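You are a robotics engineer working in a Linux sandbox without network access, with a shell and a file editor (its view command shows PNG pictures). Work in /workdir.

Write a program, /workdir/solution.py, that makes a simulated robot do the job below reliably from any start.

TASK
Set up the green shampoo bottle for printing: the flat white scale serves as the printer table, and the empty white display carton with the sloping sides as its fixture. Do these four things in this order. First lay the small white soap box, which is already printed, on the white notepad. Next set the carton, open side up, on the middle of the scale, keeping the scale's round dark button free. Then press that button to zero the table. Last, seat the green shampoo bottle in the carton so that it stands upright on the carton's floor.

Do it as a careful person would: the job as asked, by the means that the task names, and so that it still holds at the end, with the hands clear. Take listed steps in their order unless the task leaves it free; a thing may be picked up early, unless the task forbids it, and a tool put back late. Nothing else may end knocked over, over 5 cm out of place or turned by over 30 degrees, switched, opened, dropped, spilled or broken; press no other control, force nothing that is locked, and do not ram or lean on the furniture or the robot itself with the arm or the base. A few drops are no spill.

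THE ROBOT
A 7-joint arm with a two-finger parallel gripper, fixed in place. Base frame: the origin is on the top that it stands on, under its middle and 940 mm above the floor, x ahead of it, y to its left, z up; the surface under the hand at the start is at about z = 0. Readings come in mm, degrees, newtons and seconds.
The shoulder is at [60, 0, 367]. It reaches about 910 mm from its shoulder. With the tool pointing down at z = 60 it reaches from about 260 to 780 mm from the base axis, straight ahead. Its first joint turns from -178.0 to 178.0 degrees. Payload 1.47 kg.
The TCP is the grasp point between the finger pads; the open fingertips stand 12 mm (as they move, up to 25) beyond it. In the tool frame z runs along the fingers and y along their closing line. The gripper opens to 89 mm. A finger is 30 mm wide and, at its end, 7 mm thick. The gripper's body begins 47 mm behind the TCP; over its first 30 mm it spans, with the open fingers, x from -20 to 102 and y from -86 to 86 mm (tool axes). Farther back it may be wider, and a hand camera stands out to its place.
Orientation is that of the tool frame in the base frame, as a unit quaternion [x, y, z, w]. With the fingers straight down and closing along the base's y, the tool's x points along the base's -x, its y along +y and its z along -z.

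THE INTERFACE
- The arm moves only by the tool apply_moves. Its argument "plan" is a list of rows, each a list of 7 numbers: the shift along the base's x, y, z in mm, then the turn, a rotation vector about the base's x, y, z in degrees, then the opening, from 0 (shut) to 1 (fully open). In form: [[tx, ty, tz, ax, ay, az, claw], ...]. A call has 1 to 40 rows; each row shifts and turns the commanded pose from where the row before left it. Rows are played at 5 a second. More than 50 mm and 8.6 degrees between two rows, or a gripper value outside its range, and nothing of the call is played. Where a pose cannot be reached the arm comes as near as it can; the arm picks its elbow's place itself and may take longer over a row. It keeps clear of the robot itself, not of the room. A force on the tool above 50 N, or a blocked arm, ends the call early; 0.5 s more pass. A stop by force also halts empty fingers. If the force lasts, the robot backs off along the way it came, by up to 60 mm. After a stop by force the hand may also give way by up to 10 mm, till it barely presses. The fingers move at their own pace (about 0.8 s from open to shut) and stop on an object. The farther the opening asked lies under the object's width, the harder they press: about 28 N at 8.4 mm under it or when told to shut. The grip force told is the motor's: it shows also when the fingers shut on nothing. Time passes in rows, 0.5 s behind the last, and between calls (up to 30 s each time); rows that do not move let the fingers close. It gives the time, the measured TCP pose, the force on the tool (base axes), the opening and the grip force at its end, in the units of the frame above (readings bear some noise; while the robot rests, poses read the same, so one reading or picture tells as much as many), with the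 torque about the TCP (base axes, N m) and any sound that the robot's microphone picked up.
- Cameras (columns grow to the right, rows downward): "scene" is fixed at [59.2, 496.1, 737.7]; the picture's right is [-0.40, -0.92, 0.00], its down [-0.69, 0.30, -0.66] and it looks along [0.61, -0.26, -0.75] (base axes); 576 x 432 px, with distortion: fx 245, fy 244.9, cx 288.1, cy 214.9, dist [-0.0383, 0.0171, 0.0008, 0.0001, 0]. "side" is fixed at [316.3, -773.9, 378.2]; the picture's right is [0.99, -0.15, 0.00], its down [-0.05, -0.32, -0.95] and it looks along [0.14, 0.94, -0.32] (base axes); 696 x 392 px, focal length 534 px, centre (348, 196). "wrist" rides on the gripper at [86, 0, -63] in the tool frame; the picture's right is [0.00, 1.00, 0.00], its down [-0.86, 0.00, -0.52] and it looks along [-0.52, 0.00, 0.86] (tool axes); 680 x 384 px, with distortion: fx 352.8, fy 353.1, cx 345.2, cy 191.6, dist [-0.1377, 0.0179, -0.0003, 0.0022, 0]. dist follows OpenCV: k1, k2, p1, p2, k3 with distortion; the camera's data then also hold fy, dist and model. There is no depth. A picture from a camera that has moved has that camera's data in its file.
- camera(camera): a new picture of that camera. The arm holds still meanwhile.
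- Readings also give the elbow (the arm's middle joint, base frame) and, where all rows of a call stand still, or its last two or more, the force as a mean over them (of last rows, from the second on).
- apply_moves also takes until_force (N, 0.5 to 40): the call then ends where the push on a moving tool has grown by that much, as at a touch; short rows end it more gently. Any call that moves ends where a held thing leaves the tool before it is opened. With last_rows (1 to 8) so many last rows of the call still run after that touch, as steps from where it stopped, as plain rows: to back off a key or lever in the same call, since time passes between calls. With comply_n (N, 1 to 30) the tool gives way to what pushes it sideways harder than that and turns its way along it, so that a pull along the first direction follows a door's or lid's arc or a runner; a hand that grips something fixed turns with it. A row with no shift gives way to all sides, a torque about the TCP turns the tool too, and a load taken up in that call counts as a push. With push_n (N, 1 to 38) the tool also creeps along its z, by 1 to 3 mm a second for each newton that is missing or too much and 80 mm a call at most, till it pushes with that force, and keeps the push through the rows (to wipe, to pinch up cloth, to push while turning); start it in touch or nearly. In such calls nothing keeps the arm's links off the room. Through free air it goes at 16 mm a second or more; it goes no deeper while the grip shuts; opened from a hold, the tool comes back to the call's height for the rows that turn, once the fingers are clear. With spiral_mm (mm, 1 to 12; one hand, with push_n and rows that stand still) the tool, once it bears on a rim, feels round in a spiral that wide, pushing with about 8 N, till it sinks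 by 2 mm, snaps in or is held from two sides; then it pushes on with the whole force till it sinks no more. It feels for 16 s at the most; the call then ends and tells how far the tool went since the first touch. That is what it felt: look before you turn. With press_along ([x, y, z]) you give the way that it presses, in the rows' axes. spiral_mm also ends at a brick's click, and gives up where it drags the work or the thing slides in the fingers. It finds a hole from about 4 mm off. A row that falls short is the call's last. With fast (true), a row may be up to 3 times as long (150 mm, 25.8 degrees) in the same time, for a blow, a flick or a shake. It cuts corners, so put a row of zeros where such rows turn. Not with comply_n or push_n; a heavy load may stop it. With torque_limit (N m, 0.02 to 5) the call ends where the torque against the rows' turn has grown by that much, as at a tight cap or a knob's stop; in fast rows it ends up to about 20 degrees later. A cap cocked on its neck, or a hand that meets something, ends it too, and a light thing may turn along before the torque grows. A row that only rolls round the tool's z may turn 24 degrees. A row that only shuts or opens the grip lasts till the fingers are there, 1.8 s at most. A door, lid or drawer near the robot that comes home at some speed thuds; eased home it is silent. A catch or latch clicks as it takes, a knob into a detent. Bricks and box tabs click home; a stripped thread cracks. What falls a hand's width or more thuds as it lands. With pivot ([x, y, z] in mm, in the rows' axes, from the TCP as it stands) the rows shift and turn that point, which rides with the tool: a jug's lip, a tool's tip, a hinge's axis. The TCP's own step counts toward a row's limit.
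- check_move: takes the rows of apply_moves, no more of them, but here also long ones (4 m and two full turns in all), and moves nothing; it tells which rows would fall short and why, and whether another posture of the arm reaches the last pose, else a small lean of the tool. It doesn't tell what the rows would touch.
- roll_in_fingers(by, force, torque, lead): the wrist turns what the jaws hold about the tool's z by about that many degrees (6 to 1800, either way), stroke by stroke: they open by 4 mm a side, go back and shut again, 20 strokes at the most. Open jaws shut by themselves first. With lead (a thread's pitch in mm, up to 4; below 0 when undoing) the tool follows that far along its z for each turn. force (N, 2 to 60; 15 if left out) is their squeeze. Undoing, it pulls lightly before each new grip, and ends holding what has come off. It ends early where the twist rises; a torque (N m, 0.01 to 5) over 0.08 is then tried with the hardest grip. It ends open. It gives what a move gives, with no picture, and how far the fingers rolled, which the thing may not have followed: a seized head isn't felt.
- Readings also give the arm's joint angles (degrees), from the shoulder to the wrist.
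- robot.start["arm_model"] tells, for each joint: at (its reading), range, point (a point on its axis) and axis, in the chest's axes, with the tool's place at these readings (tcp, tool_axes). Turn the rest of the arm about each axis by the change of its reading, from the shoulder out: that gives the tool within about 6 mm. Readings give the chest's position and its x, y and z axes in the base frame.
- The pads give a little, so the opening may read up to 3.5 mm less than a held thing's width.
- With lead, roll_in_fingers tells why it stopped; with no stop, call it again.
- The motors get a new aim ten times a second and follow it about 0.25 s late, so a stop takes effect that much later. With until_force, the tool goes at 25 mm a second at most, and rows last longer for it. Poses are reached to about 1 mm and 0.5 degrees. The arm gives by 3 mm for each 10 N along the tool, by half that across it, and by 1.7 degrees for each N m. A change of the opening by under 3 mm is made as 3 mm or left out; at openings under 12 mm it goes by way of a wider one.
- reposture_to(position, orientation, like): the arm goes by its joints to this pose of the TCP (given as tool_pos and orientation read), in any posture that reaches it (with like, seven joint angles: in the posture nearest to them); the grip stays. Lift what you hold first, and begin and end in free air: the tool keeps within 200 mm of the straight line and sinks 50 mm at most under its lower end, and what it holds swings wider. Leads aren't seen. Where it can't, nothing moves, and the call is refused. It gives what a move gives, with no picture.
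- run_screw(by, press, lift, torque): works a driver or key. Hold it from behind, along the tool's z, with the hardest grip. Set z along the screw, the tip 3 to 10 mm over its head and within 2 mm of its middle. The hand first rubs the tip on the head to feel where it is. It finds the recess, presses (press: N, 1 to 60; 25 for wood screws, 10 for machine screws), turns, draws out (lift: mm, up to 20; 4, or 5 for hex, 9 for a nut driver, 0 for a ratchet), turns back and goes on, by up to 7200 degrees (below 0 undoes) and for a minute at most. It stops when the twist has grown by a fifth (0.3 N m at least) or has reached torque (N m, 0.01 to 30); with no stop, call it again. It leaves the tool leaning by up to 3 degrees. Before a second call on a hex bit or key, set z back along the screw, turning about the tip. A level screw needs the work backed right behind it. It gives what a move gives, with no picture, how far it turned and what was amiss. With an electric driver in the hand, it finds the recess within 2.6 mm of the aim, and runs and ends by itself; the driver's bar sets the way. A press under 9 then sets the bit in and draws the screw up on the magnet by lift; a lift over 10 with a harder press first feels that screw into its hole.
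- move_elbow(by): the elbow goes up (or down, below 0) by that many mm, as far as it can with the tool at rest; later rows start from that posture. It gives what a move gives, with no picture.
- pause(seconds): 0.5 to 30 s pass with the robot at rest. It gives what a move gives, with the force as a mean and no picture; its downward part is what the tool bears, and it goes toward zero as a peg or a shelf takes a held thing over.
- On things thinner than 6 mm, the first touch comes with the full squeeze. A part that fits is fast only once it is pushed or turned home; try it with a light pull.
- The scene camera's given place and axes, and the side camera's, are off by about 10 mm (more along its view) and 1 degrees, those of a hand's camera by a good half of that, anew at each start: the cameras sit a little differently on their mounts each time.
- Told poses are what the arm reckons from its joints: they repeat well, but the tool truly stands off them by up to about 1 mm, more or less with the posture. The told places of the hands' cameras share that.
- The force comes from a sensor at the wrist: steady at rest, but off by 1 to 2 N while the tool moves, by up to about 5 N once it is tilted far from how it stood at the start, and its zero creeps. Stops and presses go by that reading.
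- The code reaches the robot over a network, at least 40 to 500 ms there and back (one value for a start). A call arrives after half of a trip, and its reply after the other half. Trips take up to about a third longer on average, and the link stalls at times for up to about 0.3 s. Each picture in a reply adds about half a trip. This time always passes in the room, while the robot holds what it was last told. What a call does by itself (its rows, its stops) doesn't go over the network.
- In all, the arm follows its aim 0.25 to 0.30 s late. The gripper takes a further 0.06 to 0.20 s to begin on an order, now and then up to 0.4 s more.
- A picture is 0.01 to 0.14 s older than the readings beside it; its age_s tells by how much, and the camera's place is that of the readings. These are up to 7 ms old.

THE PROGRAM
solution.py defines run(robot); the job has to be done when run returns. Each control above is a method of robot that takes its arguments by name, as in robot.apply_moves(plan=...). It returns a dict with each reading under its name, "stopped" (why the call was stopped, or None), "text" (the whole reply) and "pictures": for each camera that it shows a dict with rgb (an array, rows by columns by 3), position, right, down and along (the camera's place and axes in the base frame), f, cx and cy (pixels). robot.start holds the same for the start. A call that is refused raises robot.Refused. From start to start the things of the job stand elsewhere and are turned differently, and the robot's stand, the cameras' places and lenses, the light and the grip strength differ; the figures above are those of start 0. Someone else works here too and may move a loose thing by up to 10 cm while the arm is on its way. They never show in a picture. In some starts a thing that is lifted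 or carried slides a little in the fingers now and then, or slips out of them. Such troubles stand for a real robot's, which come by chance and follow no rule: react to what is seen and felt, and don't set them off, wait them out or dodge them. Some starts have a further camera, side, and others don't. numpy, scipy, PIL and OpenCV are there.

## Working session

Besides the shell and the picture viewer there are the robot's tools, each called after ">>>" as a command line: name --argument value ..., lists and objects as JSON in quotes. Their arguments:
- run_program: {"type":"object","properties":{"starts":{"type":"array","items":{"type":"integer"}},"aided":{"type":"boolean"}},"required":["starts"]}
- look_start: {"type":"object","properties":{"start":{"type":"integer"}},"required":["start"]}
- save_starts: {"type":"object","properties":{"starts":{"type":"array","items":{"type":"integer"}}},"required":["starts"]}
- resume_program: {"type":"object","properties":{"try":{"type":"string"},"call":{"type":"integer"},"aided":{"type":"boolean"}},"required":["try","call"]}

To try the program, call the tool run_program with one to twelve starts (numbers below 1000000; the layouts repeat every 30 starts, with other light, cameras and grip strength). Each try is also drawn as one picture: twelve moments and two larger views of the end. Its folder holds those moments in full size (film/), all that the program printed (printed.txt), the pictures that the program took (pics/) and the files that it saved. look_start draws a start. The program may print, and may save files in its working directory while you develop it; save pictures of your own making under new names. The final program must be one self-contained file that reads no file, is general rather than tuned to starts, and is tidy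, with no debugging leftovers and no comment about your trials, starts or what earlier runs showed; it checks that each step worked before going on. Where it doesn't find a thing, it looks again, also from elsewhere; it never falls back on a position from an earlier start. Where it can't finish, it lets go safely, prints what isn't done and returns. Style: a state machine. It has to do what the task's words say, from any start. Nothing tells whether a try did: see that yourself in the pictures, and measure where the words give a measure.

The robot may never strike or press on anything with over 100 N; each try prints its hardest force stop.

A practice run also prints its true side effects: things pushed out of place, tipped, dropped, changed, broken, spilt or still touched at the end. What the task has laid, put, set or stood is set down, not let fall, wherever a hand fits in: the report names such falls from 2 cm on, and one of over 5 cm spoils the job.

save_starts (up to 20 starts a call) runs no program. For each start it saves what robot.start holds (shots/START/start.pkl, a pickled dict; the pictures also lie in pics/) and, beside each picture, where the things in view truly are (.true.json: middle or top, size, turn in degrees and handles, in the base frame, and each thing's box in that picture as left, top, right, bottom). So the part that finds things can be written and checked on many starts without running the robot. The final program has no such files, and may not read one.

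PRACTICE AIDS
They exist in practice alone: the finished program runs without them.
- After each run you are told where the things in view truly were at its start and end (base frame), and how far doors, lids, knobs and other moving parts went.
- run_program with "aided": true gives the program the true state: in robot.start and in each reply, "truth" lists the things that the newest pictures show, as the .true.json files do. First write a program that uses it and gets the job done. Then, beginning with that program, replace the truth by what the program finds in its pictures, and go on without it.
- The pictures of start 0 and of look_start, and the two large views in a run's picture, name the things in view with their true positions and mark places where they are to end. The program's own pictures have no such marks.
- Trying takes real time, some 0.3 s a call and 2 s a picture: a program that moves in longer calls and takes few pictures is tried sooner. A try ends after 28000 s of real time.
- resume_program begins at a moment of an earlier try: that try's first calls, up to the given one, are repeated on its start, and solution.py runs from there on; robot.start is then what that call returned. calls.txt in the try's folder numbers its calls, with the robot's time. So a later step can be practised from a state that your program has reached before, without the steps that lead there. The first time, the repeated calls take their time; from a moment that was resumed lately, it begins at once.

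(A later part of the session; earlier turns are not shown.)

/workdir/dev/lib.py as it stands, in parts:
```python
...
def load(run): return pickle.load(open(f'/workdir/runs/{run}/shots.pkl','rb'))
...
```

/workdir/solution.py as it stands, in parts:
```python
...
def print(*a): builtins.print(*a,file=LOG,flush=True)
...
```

```bash
cd /workdir; cat parts/5_plan.py; cat dev/aided_job.py
```

```text
# ---------------------------------------------------------------- planning

SIGHT = unit(np.array([0.0, -0.13, 1.0]))   # camera frame: the middle of what the fingers leave free
CARRY_HEIGHT = 42.0     # a carried thing's underside: low, yet above the flat things on a counter


@dataclass
class Transfer:
    """How one thing gets to its place."""
    shape: Shape
    grasp: Grasp
    goal: np.ndarray


class Planner:
    """Chooses viewpoints, grasps and ways by simulating them in the room."""

    def __init__(self, arm, room, camera):
        self.arm, self.room, self.camera = arm, room, camera

    def gaps(self, poses, joints, opening, but=()):
        """The least gap that the hand and the arm leave at each pose."""
        obstacles = self.room.obstacles(but)
        links = clearance(self.arm.link_balls(joints), self.room.things(but, 1.0) + self.room.walls() + [COUNTER])
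        return np.minimum(clearance(placed_balls(poses, hand_balls(opening)), obstacles), links)

    def rate(self, poses, opening, but=(), least=4.0, wanted=25.0):
        """Postures for the poses and what each costs in closeness and strain (inf: no good)."""
        joints, spare = self.arm.posture(poses)
        gaps = self.gaps(poses, joints, opening, but)
        cost = 1.5 * np.maximum(wanted - gaps, 0) + 0.7 * np.maximum(20 - spare, 0) + 0.04 * np.abs(joints[:, 4])
        return joints, np.where((spare >= 0) & (gaps >= least), cost, np.inf)

    def simulate(self, joints, poses, opening, but=()):
        """The last posture and the gaps along the poses; gaps are -inf where the arm can't follow."""
        way = resample(poses, 20.0, 5.0)
        postures, spare = self.arm.track(joints, way)
        able = spare >= min(0.0, self.arm.spare(joints)) - 3.0
        return postures[-1], np.where(able, self.gaps(way, postures, opening, but), -np.inf)

    def drawn_in(self, pose, height):
        """The pose raised to `height` and brought toward the base, where there is room to turn."""
        outward = (pose[:3, 3] - self.arm.base) * (1, 1, 0)
        radius, rise = np.linalg.norm(outward), max(height - pose[2, 3], 0.0)
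        change = max(340 - radius, 0.0) - min(max(radius - 430, 0.0), 1.2 * rise)
        return shifted(pose, change * outward / radius + (0, 0, rise))

    def free_way(self, start, joints, goal, opening):
        """A way for the empty hand, as direct as the room allows."""
        ends = np.array([start, goal])
        end_gaps = self.gaps(ends, np.array([joints, self.arm.posture(ends)[0][1]]), opening)
        wanted, best = min(35.0, end_gaps.min() - 3.0), (-np.inf, None)
        ways = [[goal]] if apart(start, goal)[1] < 40 else []
        for height in (None, 260, 340, 420, 500):
            first, last = (start, goal) if height is None else (self.drawn_in(start, height),
                                                                self.drawn_in(goal, height))
            (target,), (spare,) = self.arm.posture(last[None])
            if spare > -10:
                begin = self.arm.track(joints, resample([start, first], 20.0, 5.0))[0][-1]
                ways.append([first, *self.arm.forward(np.linspace(begin, target, 16)[1:-1])[0], last, goal])
        for way in ways:
            gap = self.simulate(joints, [start, *way], opening)[1].min()
            if gap >= wanted:
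                return way
            best = max(best, (gap, way), key=lambda pair: pair[0])
        if best[0] < min(8.0, wanted - 2.0):
            raise Setback("no clear way for the arm")
        return best[1]

    def viewpoints(self, joints, target, distance, avoid=(), slant=15.0, but=()):
        """Tool poses that show `target`, the best first; views along `avoid` are passed over."""
        sight = self.camera[:3, :3] @ SIGHT
        poses, costs = [], []
        for heading in range(0, 360, 15):
            for tilt in (-15, 0, 12, 24, 36, 48, 60, 72):
                for stretch in (1.0, 1.25, 1.6):
                    pose = hand((0, 0, 0), heading, tilt)
                    ray = pose[:3, :3] @ sight
                    pose[:3, 3] = target - stretch * distance * ray - pose[:3, :3] @ self.camera[:3, 3]
                    alike = sum(max(0.0, 30 - np.degrees(np.arccos(min(ray @ old, 1.0)))) for old in avoid)
                    poses.append(pose)
                    costs.append(0.7 * abs(np.degrees(np.arccos(-ray[2])) - slant) + 60 * (stretch - 1) + 2 * alike)
        poses = np.array(poses)
        postures, strain = self.rate(poses, FULL_OPENING, least=25.0, wanted=60.0)
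        costs = np.array(costs) + 0.5 * strain + 0.12 * np.abs(postures - joints).max(axis=1)
        chosen = np.argsort(costs)[:40]
        around = target + np.array([(0, 0, 0), (45, 0, 0), (-45, 0, 0), (0, 45, 0), (0, -45, 0)])
        solids = self.room.things(but) + STAND
        for i in chosen:
            eye = (poses[i] @ self.camera)[:3, 3]
            costs[i] += 25 * np.any([solid.hides(eye, around, 20.0) for solid in solids], axis=0).sum()
        return [poses[i] for i in sorted(chosen, key=costs.__getitem__)[:8] if np.isfinite(costs[i])]

    def way_out(self, pose, joints, opening, subject, but=(), distance=125.0):
        """A way from `pose` out into free air that keeps the point `subject` in view, or None."""
        back, up, ahead = -pose[:3, 2], np.array([0.0, 0.0, 1.0]), unit(pose[:3, 0] * (1, 1, 0))
        outward = unit((pose[:3, 3] - self.arm.base) * (1, 1, 0))
        away = -outward if self.room.panel is None else -self.room.panel[:3, 0]
        clear = shifted(pose, 48 * unit(back + up))
        options = []
        for lean in (0 * up, 0.8 * outward, 1.8 * outward, -0.8 * outward, 0.8 * away):
            for reach in (-1.0, -0.5, 0.0, 0.5, 1.0, 2.0):
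                hover = shifted(clear, (distance - 48) * unit(up + reach * ahead + lean))
                sight = unit(local(hover @ self.camera, subject)) @ SIGHT
                options.append((max(np.degrees(np.arccos(min(sight, 1.0))) - 5, 0) + 4 * abs(reach)
                                + 6 * np.linalg.norm(lean), hover))
        hovers = np.array([hover for _, hover in options])
        costs = np.array([cost for cost, _ in options]) + 0.5 * self.rate(hovers, opening, least=8.0, wanted=30.0)[1]
        for i in np.argsort(costs)[:8]:
            way = [pose, clear, hovers[i]]
            if (np.isfinite(costs[i]) and self.simulate(joints, way, opening, but)[1].min() >= 1.0
                    and self.simulate(joints, way, opening)[1][-4:].min() >= 1.0):
                return way[1:]
        return None

    def carry_way(self, shape, held, start, joints, end, opening):
        """The lowest clear way of the tool from `start` to just above `end`, with the last posture.

        `held` is the thing's pose in the tool frame."""
        (final,), _ = self.arm.posture(end[None])
        turn = bearing(end[:3, 1]) - bearing(start[:3, 1])
        begin = self.arm.posture(start[None])[0][0]
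        expected = (final[0] - begin[0]) - (final[6] - begin[6])
        turn = expected + wrap(turn - expected)
        pitch = Rotation.from_matrix((frame(yaw=turn) @ start)[:3, :3].T @ end[:3, :3]).as_rotvec()
        load = placed_balls(held, shape.balls)
        balls, obstacles = np.r_[hand_balls(opening), load], self.room.obstacles(but=(shape,))
        flat = [NOTEPAD, SCALE, shape]
        ends = clearance(placed_balls(shifted(np.array([start, end]), (0, 0, 14)), balls), self.room.obstacles(flat))
        wanted = np.clip(ends.min() - 2.0, 2.0, 10.0)
        shares = np.linspace(0.0, 1.0, 31)
        line = (end @ held)[:3, 3] - (start @ held)[:3, 3]
        across = unit(np.cross(line, (0, 0, 1.0)))
        lifts = CARRY_HEIGHT + np.arange(0.0, 190.0, 12.0)
        ways = []
        for bulge in (0, 45, -45, 90, -90, 140, -140):
            for early, late in ((0.2, 0.85), (0.5, 1.0), (0.0, 0.5)):
                way = []
                for share in shares:
                    done = np.clip((share - early) / (late - early), 0.0, 1.0)
                    pose = frame(yaw=done * turn) @ start
                    pose[:3, :3] = pose[:3, :3] @ Rotation.from_rotvec(done * pitch).as_matrix()
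                    spot = (start @ held)[:3, 3] + share * line + bulge * np.sin(np.pi * share) * across
                    way.append(shifted(pose, spot - (pose @ held)[:3, 3]))
                way = np.array(way)
                lowest = (placed_balls(way, load) @ (0, 0, 1, -1)).min(axis=1)
                heights = np.full(len(way), np.inf)
                for lift in lifts:
                    open_yet = np.isinf(heights)
                    if open_yet.any():
                        tried = shifted(way[open_yet], np.outer(lift - lowest[open_yet], (0, 0, 1)))
                        free = clearance(placed_balls(tried, balls), obstacles) >= wanted
                        heights[np.flatnonzero(open_yet)[free]] = lift
                if np.isfinite(heights).all():
                    heights = maximum_filter1d(heights, 3)
                    ramp = 14.0 * np.abs(np.arange(len(way))[:, None] - np.arange(len(way)))
                    heights = (heights - ramp).max(axis=1)
                    way = shifted(way, np.outer(np.maximum(heights - lowest, 0.0), (0, 0, 1)))
                    ways.append((heights.max() + heights.mean() + 0.12 * abs(bulge), way))
        for _, way in sorted(ways, key=lambda pair: pair[0])[:10]:
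            last, gaps = self.simulate(joints, [start, *way, end], opening, but=flat)
            if gaps.min() >= 0.0:
                return list(way), last
        return None, None

    def transfers(self, shape, goals, joints):
        """Workable ways to bring the thing to one of the goals (pose, cost), the best first.

        Each comes with the poses that lead from the grasp out to where the hand waits and looks."""
        grasps = shape.grasps()
        opening, width = grasps[0].opening, grasps[0].width
        relative = np.array([grasp.pose for grasp in grasps])
        picks, pick_cost = self.rate(self.room[shape] @ relative, opening, but=(shape, SCALE, NOTEPAD))
        pick_cost += [grasp.cost for grasp in grasps] + 0.03 * np.abs(picks - joints).max(axis=1)
        usable = [i for i in np.argsort(pick_cost)[:40] if np.isfinite(pick_cost[i])]
        if not usable:
            return
        pairs = [(i, goal, cost) for i in usable for goal, cost in goals]
        drops, costs = self.rate(np.array([goal @ relative[i] for i, goal, _ in pairs]), min(width + 24, opening),
                                 but=(shape, SCALE, NOTEPAD))
        costs += [pick_cost[i] + cost + 0.06 * np.abs(drop - picks[i]).max() for (i, _, cost), drop in zip(pairs, drops)]
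        ways_in = {}
        for k in np.argsort(costs)[:60]:
            i, goal, _ = pairs[k]
            if np.isinf(costs[k]):
                return
            start, end = self.room[shape] @ relative[i], goal @ relative[i]
            if i not in ways_in:
                ways_in[i] = self.way_out(start, picks[i], opening, shape.middle(self.room[shape]),
                                          but=(shape, SCALE, NOTEPAD))
            if ways_in[i] is not None:
                way, _ = self.carry_way(shape, np.linalg.inv(relative[i]), start, picks[i], end, width)
                if way is not None:
                    yield Transfer(shape, grasps[i], goal), ways_in[i]

    def presses(self, joints):
        """Poses of the shut hand that just touch the scale's button, each with its way out."""
        button = transform(self.room[SCALE], [SCALE.button])[0]
        poses, costs = [], []
        for heading in range(0, 360, 15):
            for tilt in (0, -12, 12, -24, 24, 36):
                pose = hand((0, 0, 0), heading, tilt)
                contact = (-12.0 * np.sign(tilt), 0.0, tip_length(0.0))
                poses.append(shifted(pose, button - pose[:3, :3] @ contact))
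                costs.append(abs(tilt) + 8.0 * (tilt != 0))
        postures, strain = self.rate(np.array(poses), 0.0, but=(SCALE,))
        costs = np.array(costs) + strain + 0.05 * np.abs(postures - joints).max(axis=1)
        for i in np.argsort(costs)[:20]:
            way = self.way_out(poses[i], postures[i], 0.0, button, but=(SCALE,)) if np.isfinite(costs[i]) else None
            if way is not None:
                yield poses[i], way


import pickle, time
TRUE={'kitchen scale':SCALE,'returns pad':NOTEPAD,'soap box':SOAP,'display carton':CARTON,'shampoo bottle':BOTTLE,'spray bottle':SPRAYER}
class Dev:
    def __init__(s,robot):
        s.robot=robot; s.m=Mover(robot); s.arm=Arm(robot.start); s.room=Room(); s.shots=[]
        p=robot.start['pictures']['wrist']; c=frame(p['position']); c[:3,:3]=np.array([p['right'],p['down'],p['along']]).T
        s.pl=Planner(s.arm,s.room,np.linalg.inv(s.m.pose)@c); s.raw={}
        s.note(robot.start['truth'])
    def note(s,truth):
        for t in truth:
            if t['name'] in TRUE and 'centre' in t:
                sh=TRUE[t['name']]; old=s.raw.get(sh); s.raw[sh]=t
                if old and (np.abs(np.subtract(old['centre'],t['centre'])).max()>3): print('   [truth]',s.m.reading['time'],sh,old['centre'],old.get('yaw'),'->',t['centre'],t.get('yaw'),t.get('tilt'))
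                if 'yaw' in t and 'foot_top_z' in t: s.room.poses[sh]=frame((*t['centre'][:2],t['foot_top_z'][0]),t['yaw'])
        if s.room.panel is None and SCALE in s.room.poses: s.room.panel=s.room[SCALE]@frame((0,420,0),90)
    def shot(s,tag):
        r=s.robot.camera(camera='wrist'); s.note(r['truth'])
        s.shots.append(dict(tag=tag,pic=r['pictures']['wrist'],truth=r['truth'],known=dict((str(k),v) for k,v in s.raw.items()),read={k:v for k,v in s.m.reading.items() if k not in('pictures','truth')}))
    def log(s,*a): print(s.m.reading['time'],*[str(x).replace('the force on the tool changed by as much as was asked; the commanded pose now lies on the row\'s line, as far along as the tool got','touch') for x in a],s.m.reading['tool_pos'],s.m.joints.round(),'open',s.m.reading['opening'],'F',s.m.reading['wrist_force'])
    def travel(s,goal,opening=FULL_OPENING):
        m=s.m; way=s.pl.free_way(m.aim,m.joints,goal,max(opening,m.opening)); m.grip=opening; m.go(way)
        (q,),_=s.arm.posture(goal[None])
        if np.abs(q-m.joints).max()>25:
            js=np.linspace(m.joints,q,9); g=s.pl.gaps(s.arm.forward(js)[0],js,opening).min()
            if g>20: m.take_posture(q)
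            else: m.raise_elbow(); s.log('raised elbow')
    def look(s,sh,tag,dist,avoid=(),target=None,slant=15):
        t=sh.middle(s.room[sh]) if target is None else target
        for p in s.pl.viewpoints(s.m.joints,t,dist,avoid,slant,but=(sh,)):
            try: s.travel(p)
            except Setback as e: print('look',e); continue
            s.shot(tag); return unit(t-(p@s.pl.camera)[:3,3])
        raise Setback('no view')
    def polar(s,az,r,z): return s.arm.base+(r*np.cos(np.radians(az)),r*np.sin(np.radians(az)),z)
    def survey(s):
        m=s.m; up=shifted(m.aim,(0,0,430-m.aim[2,3])); m.go([up,s.pl.drawn_in(up,520)])
        az=bearing(m.aim[:3,3]-s.arm.base); sg=1 if az<0 else -1
        for a in (-66,-33,0,33,66):
            s.travel(hand(s.polar(a*sg,400,530),a*sg,50)); s.shot('A')
        for a in (62,0,-62):
            s.travel(hand(s.polar(a*sg,360,470),a*sg,16)); s.shot('B')
        s.log('survey')
    def move(s,sh,goals):
        m=s.m
        for attempt in range(4):
            s.look(sh,'look '+sh.name,{SOAP:260,CARTON:340,BOTTLE:340}[sh],slant=30 if sh is BOTTLE else 15)
            t0=time.process_time()
            tr,way=next(s.pl.transfers(sh,goals(),m.joints),(None,None))
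            if tr is None: print('NO PLAN',sh); return False
            was=s.room[sh]; print('plan',sh,round(time.process_time()-t0,1),'s grasp',tr.grasp.pose[:3,3].round(),'tilt',np.degrees(np.arcsin(tr.grasp.pose[2,0])).round())
            s.travel(way[-1],tr.grasp.opening); s.shot('hover '+sh.name)
            if apart(was,s.room[sh])[0]>5: continue
            start=s.room[sh]@tr.grasp.pose
            m.go([way[0]],mm=25); s.shot('near '+sh.name)
            if apart(was,s.room[sh])[0]>5: m.go([way[1]]); continue
            m.go([start],mm=8); s.shot('at '+sh.name)
            if apart(was,s.room[sh])[0]>5: m.go(way); continue
            m.set_grip(0.0); s.log('closed')
            end=tr.goal@tr.grasp.pose
            cw,_=s.pl.carry_way(sh,np.linalg.inv(tr.grasp.pose),m.aim,m.joints,end,tr.grasp.width)
            if cw is None: print('NO CARRY'); m.set_grip(tr.grasp.opening); m.go(way); continue
            print('allows',m.allows(cw+[end]),'heights',[round(p[2,3]-start[2,3]) for p in cw[::3]])
            st=m.follow(cw[:1],mm=12); s.log('lift',st); s.shot('lift '+sh.name)
            if not st: st=m.follow(cw,mm=25,degrees=6); s.log('carry',st); s.shot('carry '+sh.name)
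            if not st:
                st=m.follow([shifted(end,(0,0,14))],mm=5,until_force=4) or m.follow([shifted(end,(0,0,-6))],mm=1.5,until_force=4); s.log('down',st,'dz',(m.pose[2,3]-end[2,3]).round(1)); st=None
            op=min(tr.grasp.width+24,tr.grasp.opening)
            if st: s.shot('lost '+sh.name)
            else: s.room.poses[sh]=tr.goal
            m.set_grip(op)
            w=s.pl.way_out(m.aim,m.joints,op,sh.middle(tr.goal),but=(sh,SCALE,NOTEPAD))
            if w is None: print('NO WAY OUT'); w=[shifted(m.aim,(0,0,60))]
            m.go(w,mm=20); s.shot('out '+sh.name); print('  result',s.raw[sh]['centre'],s.raw[sh].get('tilt'),'goal',tr.goal[:3,3].round())
            if not st: return True
            if s.raw[sh].get('tilt',99)>20: return False
    def soap_goals(s):
        out=[]
        for yaw in range(0,360,15):
            for x,y in ((0,0),(0,16),(0,-16),(10,0),(-10,0)):
                g=frame((x,y,6),yaw); gap=(np.array(NOTEPAD.size[:2])/2-np.abs(transform(g,SOAP.corners())[:,:2])).min()
                if gap>0: out.append((s.room[NOTEPAD]@g,np.hypot(x,y)+max(0,20-gap)))
        return out
    def run(s):
        m=s.m; s.survey()
        d=s.look(SCALE,'scale',330); s.look(SCALE,'scale',330,[d],slant=30)
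        s.look(NOTEPAD,'pad',330)
        if not s.move(SOAP,s.soap_goals): return
        if not s.move(CARTON,lambda:[(s.room[SCALE]@frame(SCALE.pan,y+d),3*abs(d)) for y in (90,-90) for d in (0,10,-10)]): return
        disp=transform(s.room[SCALE],[SCALE.display])[0]
        s.look(SCALE,'placed',330)
        p,way=next(s.pl.presses(m.joints)); s.travel(way[-1],0.0); s.shot('hover button')
        m.go([way[0],shifted(p,(0,0,8))],mm=15); st=m.follow([shifted(p,(0,0,-8))],mm=1.2,until_force=6); s.log('press',st,'dz',(m.pose[2,3]-p[2,3]).round(1))
        m.go([shifted(p,(0,0,8)),*way],mm=15); s.shot('pressed')
        if not s.move(BOTTLE,lambda:[(s.room[CARTON]@frame((0,0,3),y),0) for y in range(0,360,15)]): return
        s.look(SCALE,'final',380,target=CARTON.middle(s.room[CARTON]),slant=25)
def run(robot):
    d=Dev(robot)
    try: d.run()
    except Setback as e: d.log('SETBACK',e)
    finally: pickle.dump(d.shots,open('shots.pkl','wb')); print('.'*3000)
```

```bash
cd /workdir; cat dev/lib.py; echo ------; cat dev/v5.py; echo -----; cat dev/tr.py; echo ----; cat dev/v9.py; echo ----; cat dev/sheet.py; ls runs/006_start6; cat runs/006_start6/printed.txt | head -60
```

```text
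import sys,pickle,time,glob,os
exec(''.join(open('/workdir/parts/'+n).read() for n in ('1_head.py','2_shapes.py','3_arm.py','4_vision.py','5_plan.py')))
np.set_printoptions(precision=2,suppress=True,linewidth=220)
NAMES={'scale':SCALE,'notepad':NOTEPAD,'soap box':SOAP,'carton':CARTON,'shampoo bottle':BOTTLE,'spray bottle':SPRAYER}
def load(run): return pickle.load(open(f'/workdir/runs/{run}/shots.pkl','rb'))
def tpose(t): return frame((*t['centre'][:2],t['foot_top_z'][0]),t['yaw'])
def tool(s):
    p=frame(s['read']['tool_pos']); p[:3,:3]=Rotation.from_quat(s['read']['orientation']).as_matrix(); return p
def mkview(s,mount=np.eye(4)): return View(s['pic'],mount,tool(s),float(np.clip(s['read']['opening'],0,89)))
def known(s): return {NAMES[k]:tpose(t) for k,t in s['known'].items() if k in NAMES and 'yaw' in t and 'foot_top_z' in t}
def err(p,t,sym=360):
    d=p[:3,3]-t[:3,3]; a=(bearing(p[:3,0])-bearing(t[:3,0])+sym/2)%sym-sym/2
    return f'd {d.round(1)} yaw {a:5.1f} tilt {np.degrees(np.arccos(min(p[2,2],1))):.1f}'
def draw(v,items,gain=1.4):
    im=np.clip(255*(v.rgb/255*gain)**.75,0,255).astype(np.uint8)[...,::-1].copy(); im[v.clear==0]//=2
    for sh,p,col in items:
        eye=local(p,v.eye)
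        for c in sh.cues(eye):
            h=sh.hidden(eye,c.points[:,:3])
            for u in v.project(transform(p,c.points[~h,:3])):
                if np.abs(u).max()<3000: cv2.circle(im,(int(u[0]*16),int(u[1]*16)),14,col,-1,cv2.LINE_AA,4)
    return im
def mosaic(ims,cols,w,out='/workdir/dev/m1.png'):
    ims=[cv2.resize(i,(w,int(w*i.shape[0]/i.shape[1])),interpolation=cv2.INTER_AREA) for i in ims]
    while len(ims)%cols: ims.append(ims[0]*0)
    cv2.imwrite(out,np.vstack([np.hstack(ims[i:i+cols]) for i in range(0,len(ims),cols)]))
RUNS=['005_start0','006_start1','006_start3','006_start5','006_start6','006_start10']
------
exec(open('/workdir/dev/lib.py').read())
mounts=pickle.load(open('/workdir/dev/mounts.pkl','rb'))
def zero_match(view,scale):
    xs,ys=np.meshgrid(np.arange(-28,28.1,.5),np.arange(-9,9.6,.5))
    points=transform(scale,np.dstack([xs,ys,0*xs])+SCALE.display)
    ink=-view.sample(view.rgb,view.project(points)).mean(axis=2)
    strokes=np.minimum.reduce([4*np.abs(np.hypot((xs+9.7)/3.9,(ys-2)/6.3)-1),4*np.abs(np.hypot((xs-8.3)/3.8,(ys-.5)/4.8)-1),np.hypot(xs-12.3,np.maximum(np.abs(ys+.5)-5.5,0)),np.hypot(np.maximum(np.abs(xs-8.5)-2.5,0),ys+8)])
    drawn=np.float32(np.exp(-(strokes/1.6)**2))
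    ink,drawn=(i-blurred(i,8) for i in (ink,drawn))
    return cv2.matchTemplate(ink,drawn[2:-2,3:-3],cv2.TM_CCOEFF_NORMED).max()
for run in RUNS:
    sh=load(run); K=known(sh[10]); print(run)
    views=[mkview(s,mounts[run]) for s in sh if s['tag'] in ('A','B')]
    for shape,centre,reach in ((SPRAYER,(400,0,0),750),):
        t0=time.time(); c=search(shape,views,np.array(centre,float),reach); t1=time.time()
        r=sorted([fit(shape,p,views,STAND) for p in c],key=lambda x:-x[1])
        print(f'  {shape.name:15s} {t1-t0:.1f}+{time.time()-t1:.1f}s',err(r[0][0],K[shape]),np.array([x[1] for x in r]),'dist',[int(apart(x[0],K[shape])[0]) for x in r],'seen',Match(shape,r[0][0],views,STAND).seen)
    o=[]
    for tag in ('scale','placed','hover button','pressed','final'):
        s=[x for x in sh if x['tag']==tag]
        if not s: continue
        v=mkview(s[0],mounts[run]); room=Room(); room.poses=known(s[0]); S,_=fit(SCALE,K[SCALE],[v],room.things(but=(SCALE,)))
        o.append((tag,round(float(zero_match(v,S)),2)))
    print('  ',o)
-----
import pickle, json, glob, sys, numpy as np
def truth(s):
    th={}
    for f in glob.glob(f'/workdir/shots/{s}/pics/*.true.json'):
        for t in json.load(open(f))['things']:
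            th[t['name']+('' if 'centre' in t else ' top')]=t
    return th
def R2(a):
    a=np.radians(a);return np.array([[np.cos(a),-np.sin(a)],[np.sin(a),np.cos(a)]])
if __name__=='__main__':
  for s in range(20):
    d=pickle.load(open(f'shots/{s}/start.pkl','rb'))
    th=truth(s)
    sb=th['soap box']; yaw=sb['yaw']; c=np.array(sb['centre'][:2])-R2(yaw)@[0,18]
    f=lambda p: (R2(-yaw)@(np.array(p[:2])-c)).round()
    o=f'{s:2d} yaw {yaw:4.0f} base {f([0,0])} tool {f(d["tool_pos"])} z{d["tool_pos"][2]:.0f}'
    for n in ['display carton','shampoo bottle','returns pad']:
        t=th[n]; o+=f' | {n[:7]} {f(t["centre"])} {(t["yaw"]-yaw+180)%360-180:4.0f} r{np.hypot(*t["centre"][:2]):.0f}'
    o+=f' scale r{np.hypot(*c):.0f}'
    print(o)
  print(truth(0)['spray bottle'],truth(0)['sponge'])
----
exec(open('/workdir/dev/lib.py').read())
mounts=pickle.load(open('/workdir/dev/mounts.pkl','rb'))
zs=[2,20,60,100,130,160,190,205,220,240,255,268]; g=np.arange(-100,100,1.)
acc=np.zeros((len(zs),200,200,3)); n=np.zeros((len(zs),200,200,1))+1e-3; E=np.zeros((len(zs),200,200,2))
for run in RUNS:
    for s in load(run):
        K=known(s)
        if SPRAYER not in K or 'spray bottle' not in [t['name'] for t in s['truth']]: continue
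        v=mkview(s,mounts[run]); T=K[SPRAYER]
        for k,z in enumerate(zs):
            P=transform(T,lattice(g,g[::-1],[z])).reshape(200,200,3).transpose(1,0,2).copy(); u=v.project(P); c=v.sample(v.clear,u)[...,None]
            acc[k]+=v.sample(v.rgb,u)*c/v.rgb.mean()*70; n[k]+=c
            E[k,...,0]+=v.response('edge',P,T[:3,0],1.5,500); E[k,...,1]+=v.response('edge',P,T[:3,0]+T[:3,1],1.5,500)
ims=[]
for k,z in enumerate(zs):
    a=np.clip(acc[k]/n[k]*1.3,0,255).astype(np.uint8)[...,::-1].copy(); e=np.clip(np.linalg.norm(E[k],axis=2,keepdims=True)/(n[k]+3)*700,0,255).astype(np.uint8).repeat(3,2)
    im=cv2.resize(np.vstack([a,e]),None,fx=1.5,fy=1.5); cv2.putText(im,str(z),(3,14),0,.5,(0,255,255)); 
    for y in (150,450):
        for x in range(0,300,30): cv2.circle(im,(x,y),1,(0,0,255)); cv2.circle(im,(150,y-150+x),1,(0,0,255))
    ims.append(im)
mosaic(ims,6,300)
----
import sys,pickle,cv2,numpy as np
def sheet(items,out,cols=4,w=480,gam=0.7):
    h=int(w*384/680); rows=(len(items)+cols-1)//cols; M=np.zeros((rows*h,cols*w,3),np.uint8)
    for k,(t,rgb) in enumerate(items):
        i=cv2.resize((255*(rgb[...,::-1]/255.)**gam).astype(np.uint8),(w,h),interpolation=cv2.INTER_AREA)
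        cv2.putText(i,t,(3,12),0,0.45,(0,255,255),1); M[k//cols*h:k//cols*h+h,k%cols*w:k%cols*w+w]=i
    cv2.imwrite(out,M)
if __name__=='__main__':
    sh=pickle.load(open(sys.argv[1]+'/shots.pkl','rb')); idx=eval(sys.argv[2]) if len(sys.argv)>2 else range(len(sh))
    sheet([(f'{i} {sh[i]["tag"]}',sh[i]['pic']['rgb']) for i in idx if i<len(sh)],'dev/m1.png',*map(int,sys.argv[3:]))
calls.txt
film
film.png
log.txt
pics
printed.txt
shots.pkl
solution.py
solution.py:521: RuntimeWarning: invalid value encountered in arccos
  costs.append(0.7 * abs(np.degrees(np.arccos(-ray[2])) - slant) + 60 * (stretch - 1) + 2 * alike)
```

View /workdir/start0/pics/000_scene.png

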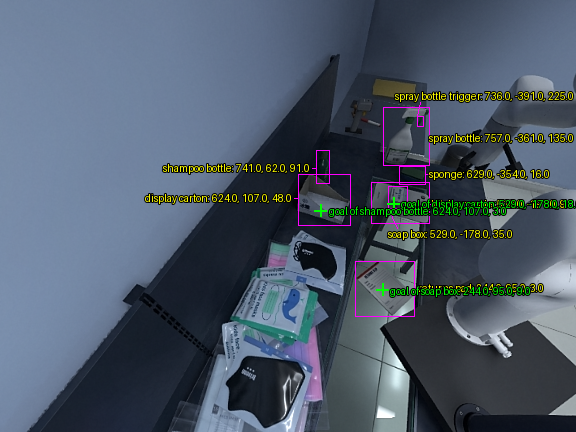

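```bash
cd /workdir; cat runs/006_start6/log.txt | cut -c1-260 | grep -v '^\.\.\.' | head -70; python dev/tr.py
```

```text
29.9 survey [229.2, 317.5, 470.1] [ 60. -36.   1. 130.   1.  70.  -1.] open 88.8 F [0.3, 0.4, 0.6]
plan soap box 2.1 s grasp [ 0.  0. 32.] tilt -30.0
67.1 closed [316.6, 34.4, 51.2] [ -9.  20.   5. 150.  30.  38.  13.] open 61.1 F [-0.3, -0.6, 1.2]
allows True heights [24, 24, 36, 36, 24, 48, 48, 24, 24, 24, 24]
70.4 lift None [316.1, 34.1, 74.3] [ -8.  15.   4. 151.  28.  41.  15.] open 61.1 F [0.3, -0.2, -1.0]
   [truth] 70.4 soap box [317.0, 34.0, 35.0] -45.0 -> [316.0, 34.0, 58.0] -45.0 0
77.4 carry None [65.9, 288.8, 74.0] [ 46.  25.  35. 140.  -7.  48.  24.] open 61.1 F [0.5, -0.4, -1.3]
   [truth] 77.4 soap box [316.0, 34.0, 58.0] -45.0 -> [66.0, 288.0, 55.0] 64.0 4
82.0 down stopped in row 7: touch dz 6.6 [65.8, 289.0, 44.9] [ 48.  31.  31. 139. -11.  44.  26.] open 61.1 F [0.2, -0.1, 0.2]
   [truth] 86.1 soap box [66.0, 288.0, 55.0] 64.0 -> [66.0, 288.0, 23.0] 64.0 0
  result [66.0, 288.0, 23.0] 0 goal [ 66. 289.   6.]
plan carton 0.8 s grasp [60. 62. 88.] tilt -15.0
101.2 closed [411.8, 281.7, 87.9] [ 22.  29.  13. 122.   5.  42.  36.] open 2.9 F [-0.2, -0.4, 0.0]
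allows True heights [42, 42, 42, 42, 42, 42, 42, 42, 42, 42, 42]
103.7 lift None [411.3, 281.7, 130.4] [ 22.  23.  14. 122.   6.  47.  36.] open 2.9 F [0.1, -0.4, -0.4]
   [truth] 103.7 carton [467.0, 216.0, 48.0] 84.0 -> [467.0, 215.0, 90.0] 84.0 0
107.1 carry None [315.0, 119.7, 130.0] [ 12.  -5.   8. 161.  26.  34.  41.] open 2.9 F [-0.5, 0.1, -0.4]
   [truth] 107.1 carton [467.0, 215.0, 90.0] 84.0 -> [317.0, 34.0, 85.0] 45.0 3
111.0 down stopped in row 5: touch dz 10.1 [315.4, 119.9, 116.0] [ 12.  -2.   8. 160.  27.  30.  39.] open 2.9 F [-0.2, 0.5, -0.1]
   [truth] 115.0 carton [317.0, 34.0, 85.0] 45.0 -> [316.0, 35.0, 66.0] 45.0 0
  result [316.0, 35.0, 66.0] 0 goal [317.  34.  18.]
127.2 press stopped in row 12: touch dz -1.9 [277.1, -74.3, 45.7] [ -9.  13.  -7. 164.  30.  15.  -0.] open 0.0 F [-0.2, 0.2, 2.6]
NO PLAN shampoo bottle
 0 yaw  -45 base [-500. -230.] tool [ -16. -150.] z234 | display [-134.  287.]   -1 r633 | shampoo [-20. 338.]   -1 r744 | returns [-395.   10.]  -32 r262 scale r550
 1 yaw  -45 base [-450. -230.] tool [-103.   75.] z289 | display [-16. 275.]  178 r666 | shampoo [168. 342.]   23 r843 | returns [-300.  -41.] -107 r242 scale r506
 2 yaw    0 base [-450. -130.] tool [-324.  223.] z304 | display [-189.  278.]    8 r484 | shampoo [118. 225.]   -1 r670 | returns [-196.   18.]  119 r294 scale r468
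 3 yaw    0 base [-450. -130.] tool [-204.  240.] z273 | display [ 71. 216.]  112 r625 | shampoo [-21. 359.]   23 r651 | returns [-200.   33.]  -85 r298 scale r468
 4 yaw  -45 base [-500. -230.] tool [ -84. -158.] z306 | display [-66. 304.]  138 r688 | shampoo [238. 192.]  -46 r850 | returns [-387.   21.]   90 r275 scale r550
 5 yaw  -90 base [-300. -230.] tool [-93. 248.] z331 | display [-99. 289.]  139 r557 | shampoo [196. 307.]  154 r731 | returns [-458.    9.]  -70 r287 scale r378
 6 yaw  -45 base [-200. -230.] tool [ -5. 154.] z266 | display [-23. 253.]  129 r515 | shampoo [229. 389.]  175 r753 | returns [-358.   21.]  109 r296 scale r305
 7 yaw    0 base [-450. -230.] tool [-14. -59.] z304 | display [-45. 240.]  169 r620 | shampoo [ 71. 298.]   84 r742 | returns [-191.  -39.]  -13 r322 scale r505
 8 yaw    0 base [-550.  -80.] tool [-190. -278.] z328 | display [ 50. 209.]   81 r666 | shampoo [ 94. 345.]  -26 r772 | returns [-237. -233.] -134 r348 scale r556
 9 yaw    0 base [-550.  -80.] tool [-239.  143.] z292 | display [-157.  239.]   81 r506 | shampoo [208. 175.] -101 r800 | returns [-264. -220.]    0 r318 scale r556
10 yaw    0 base [-750.  -80.] tool [-216.  -73.] z227 | display [  2. 265.]   80 r827 | shampoo [117. 391.]  112 r987 | returns [-438.   48.]   97 r337 scale r754
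11 yaw    0 base [-500. -130.] tool [  22. -243.] z230 | display [-102.  279.]   71 r571 | shampoo [236. 290.] -119 r847 | returns [-201. -215.]  -61 r311 scale r517
12 yaw    0 base [-450. -180.] tool [  4. -86.] z340 | display [-162.  264.] -108 r529 | shampoo [104. 180.]   46 r661 | returns [-184.   37.] -101 r343 scale r485
13 yaw    0 base [-400. -180.] tool [-54. 181.] z264 | display [-34. 267.]  -77 r578 | shampoo [162. 346.]   58 r770 | returns [-173.  -10.] -170 r284 scale r439
14 yaw    0 base [-450. -180.] tool [-236.  113.] z238 | display [-154.  277.]  -48 r544 | shampoo [222. 295.]  102 r823 | returns [-201. -168.]   71 r249 scale r485
15 yaw  -90 base [-200. -230.] tool [ 42. 237.] z303 | display [ 73. 260.]   64 r561 | shampoo [317. 316.]  175 r752 | returns [-322.  -31.]  159 r233 scale r305
16 yaw  -45 base [-500. -181.] tool [-286.  230.] z329 | display [-52. 326.]   82 r676 | shampoo [117. 362.]   26 r822 | returns [-263. -200.]   43 r238 scale r532
17 yaw  -45 base [-650.  -80.] tool [-154. -238.] z278 | display [-150.  274.] -112 r613 | shampoo [ 37. 181.]  -94 r735 | returns [-309. -222.] -168 r369 scale r655
18 yaw    0 base [-500. -180.] tool [-234.  145.] z253 | display [  2. 269.]  112 r674 | shampoo [183. 242.]  -39 r803 | returns [-289.  -15.]  -18 r268 scale r531
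19 yaw  -45 base [-450. -230.] tool [-387.  292.] z282 | display [-98. 292.]  118 r631 | shampoo [195. 258.]   22 r810 | returns [-301.   -9.] -109 r267 scale r506
{'name': 'spray bottle', 'centre': [757.0, -361.0, 135.0], 'size': [111.0, 58.0, 270.0], 'yaw': 55.0, 'tilt': 0, 'foot_top_z': [0.0, 270.0], 'box': [383, 107, 429, 165]} {'name': 'sponge', 'centre': [629.0, -354.0, 16.0], 'corners': [[649.0, -303.0, 3.0], [575.0, -355.0, 3.0], [610.0, -404.0, 17.0], [683.0, -352.0, 29.0]], 'top_z': 32.0, 'box': [399, 166, 425, 184]}
```

```bash
cd /workdir; python dev/sheet.py runs/006_start1 "range(0,48)" 6 300; python - <<'E'
import pickle
sh=pickle.load(open('/workdir/runs/006_start1/shots.pkl','rb'))
print(len(sh)); print([s['tag'] for s in sh]); print(sh[0]['read'].keys()); print(sh[0]['pic'].keys())
E
```

```text
43
['A', 'A', 'A', 'A', 'A', 'B', 'B', 'B', 'scale', 'scale', 'pad', 'look soap box', 'hover soap box', 'near soap box', 'at soap box', 'lift soap box', 'carry soap box', 'out soap box', 'look carton', 'hover carton', 'near carton', 'at carton', 'lift carton', 'lost carton', 'out carton', 'look carton', 'hover carton', 'near carton', 'at carton', 'lift carton', 'carry carton', 'out carton', 'placed', 'hover button', 'pressed', 'look shampoo bottle', 'hover shampoo bottle', 'near shampoo bottle', 'at shampoo bottle', 'lift shampoo bottle', 'carry shampoo bottle', 'out shampoo bottle', 'final']
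dict_keys(['stopped', 'text', 'time', 'tool_pos', 'orientation', 'wrist_force', 'ft_torque', 'opening', 'gripper_force', 'joint angles', 'elbow', 'out of reach, approached as far as the arm can', 'chest position', 'chest axes'])
dict_keys(['position', 'right', 'down', 'along', 'f', 'cx', 'cy', 'fy', 'dist', 'model', 'age_s', 'rgb'])
```

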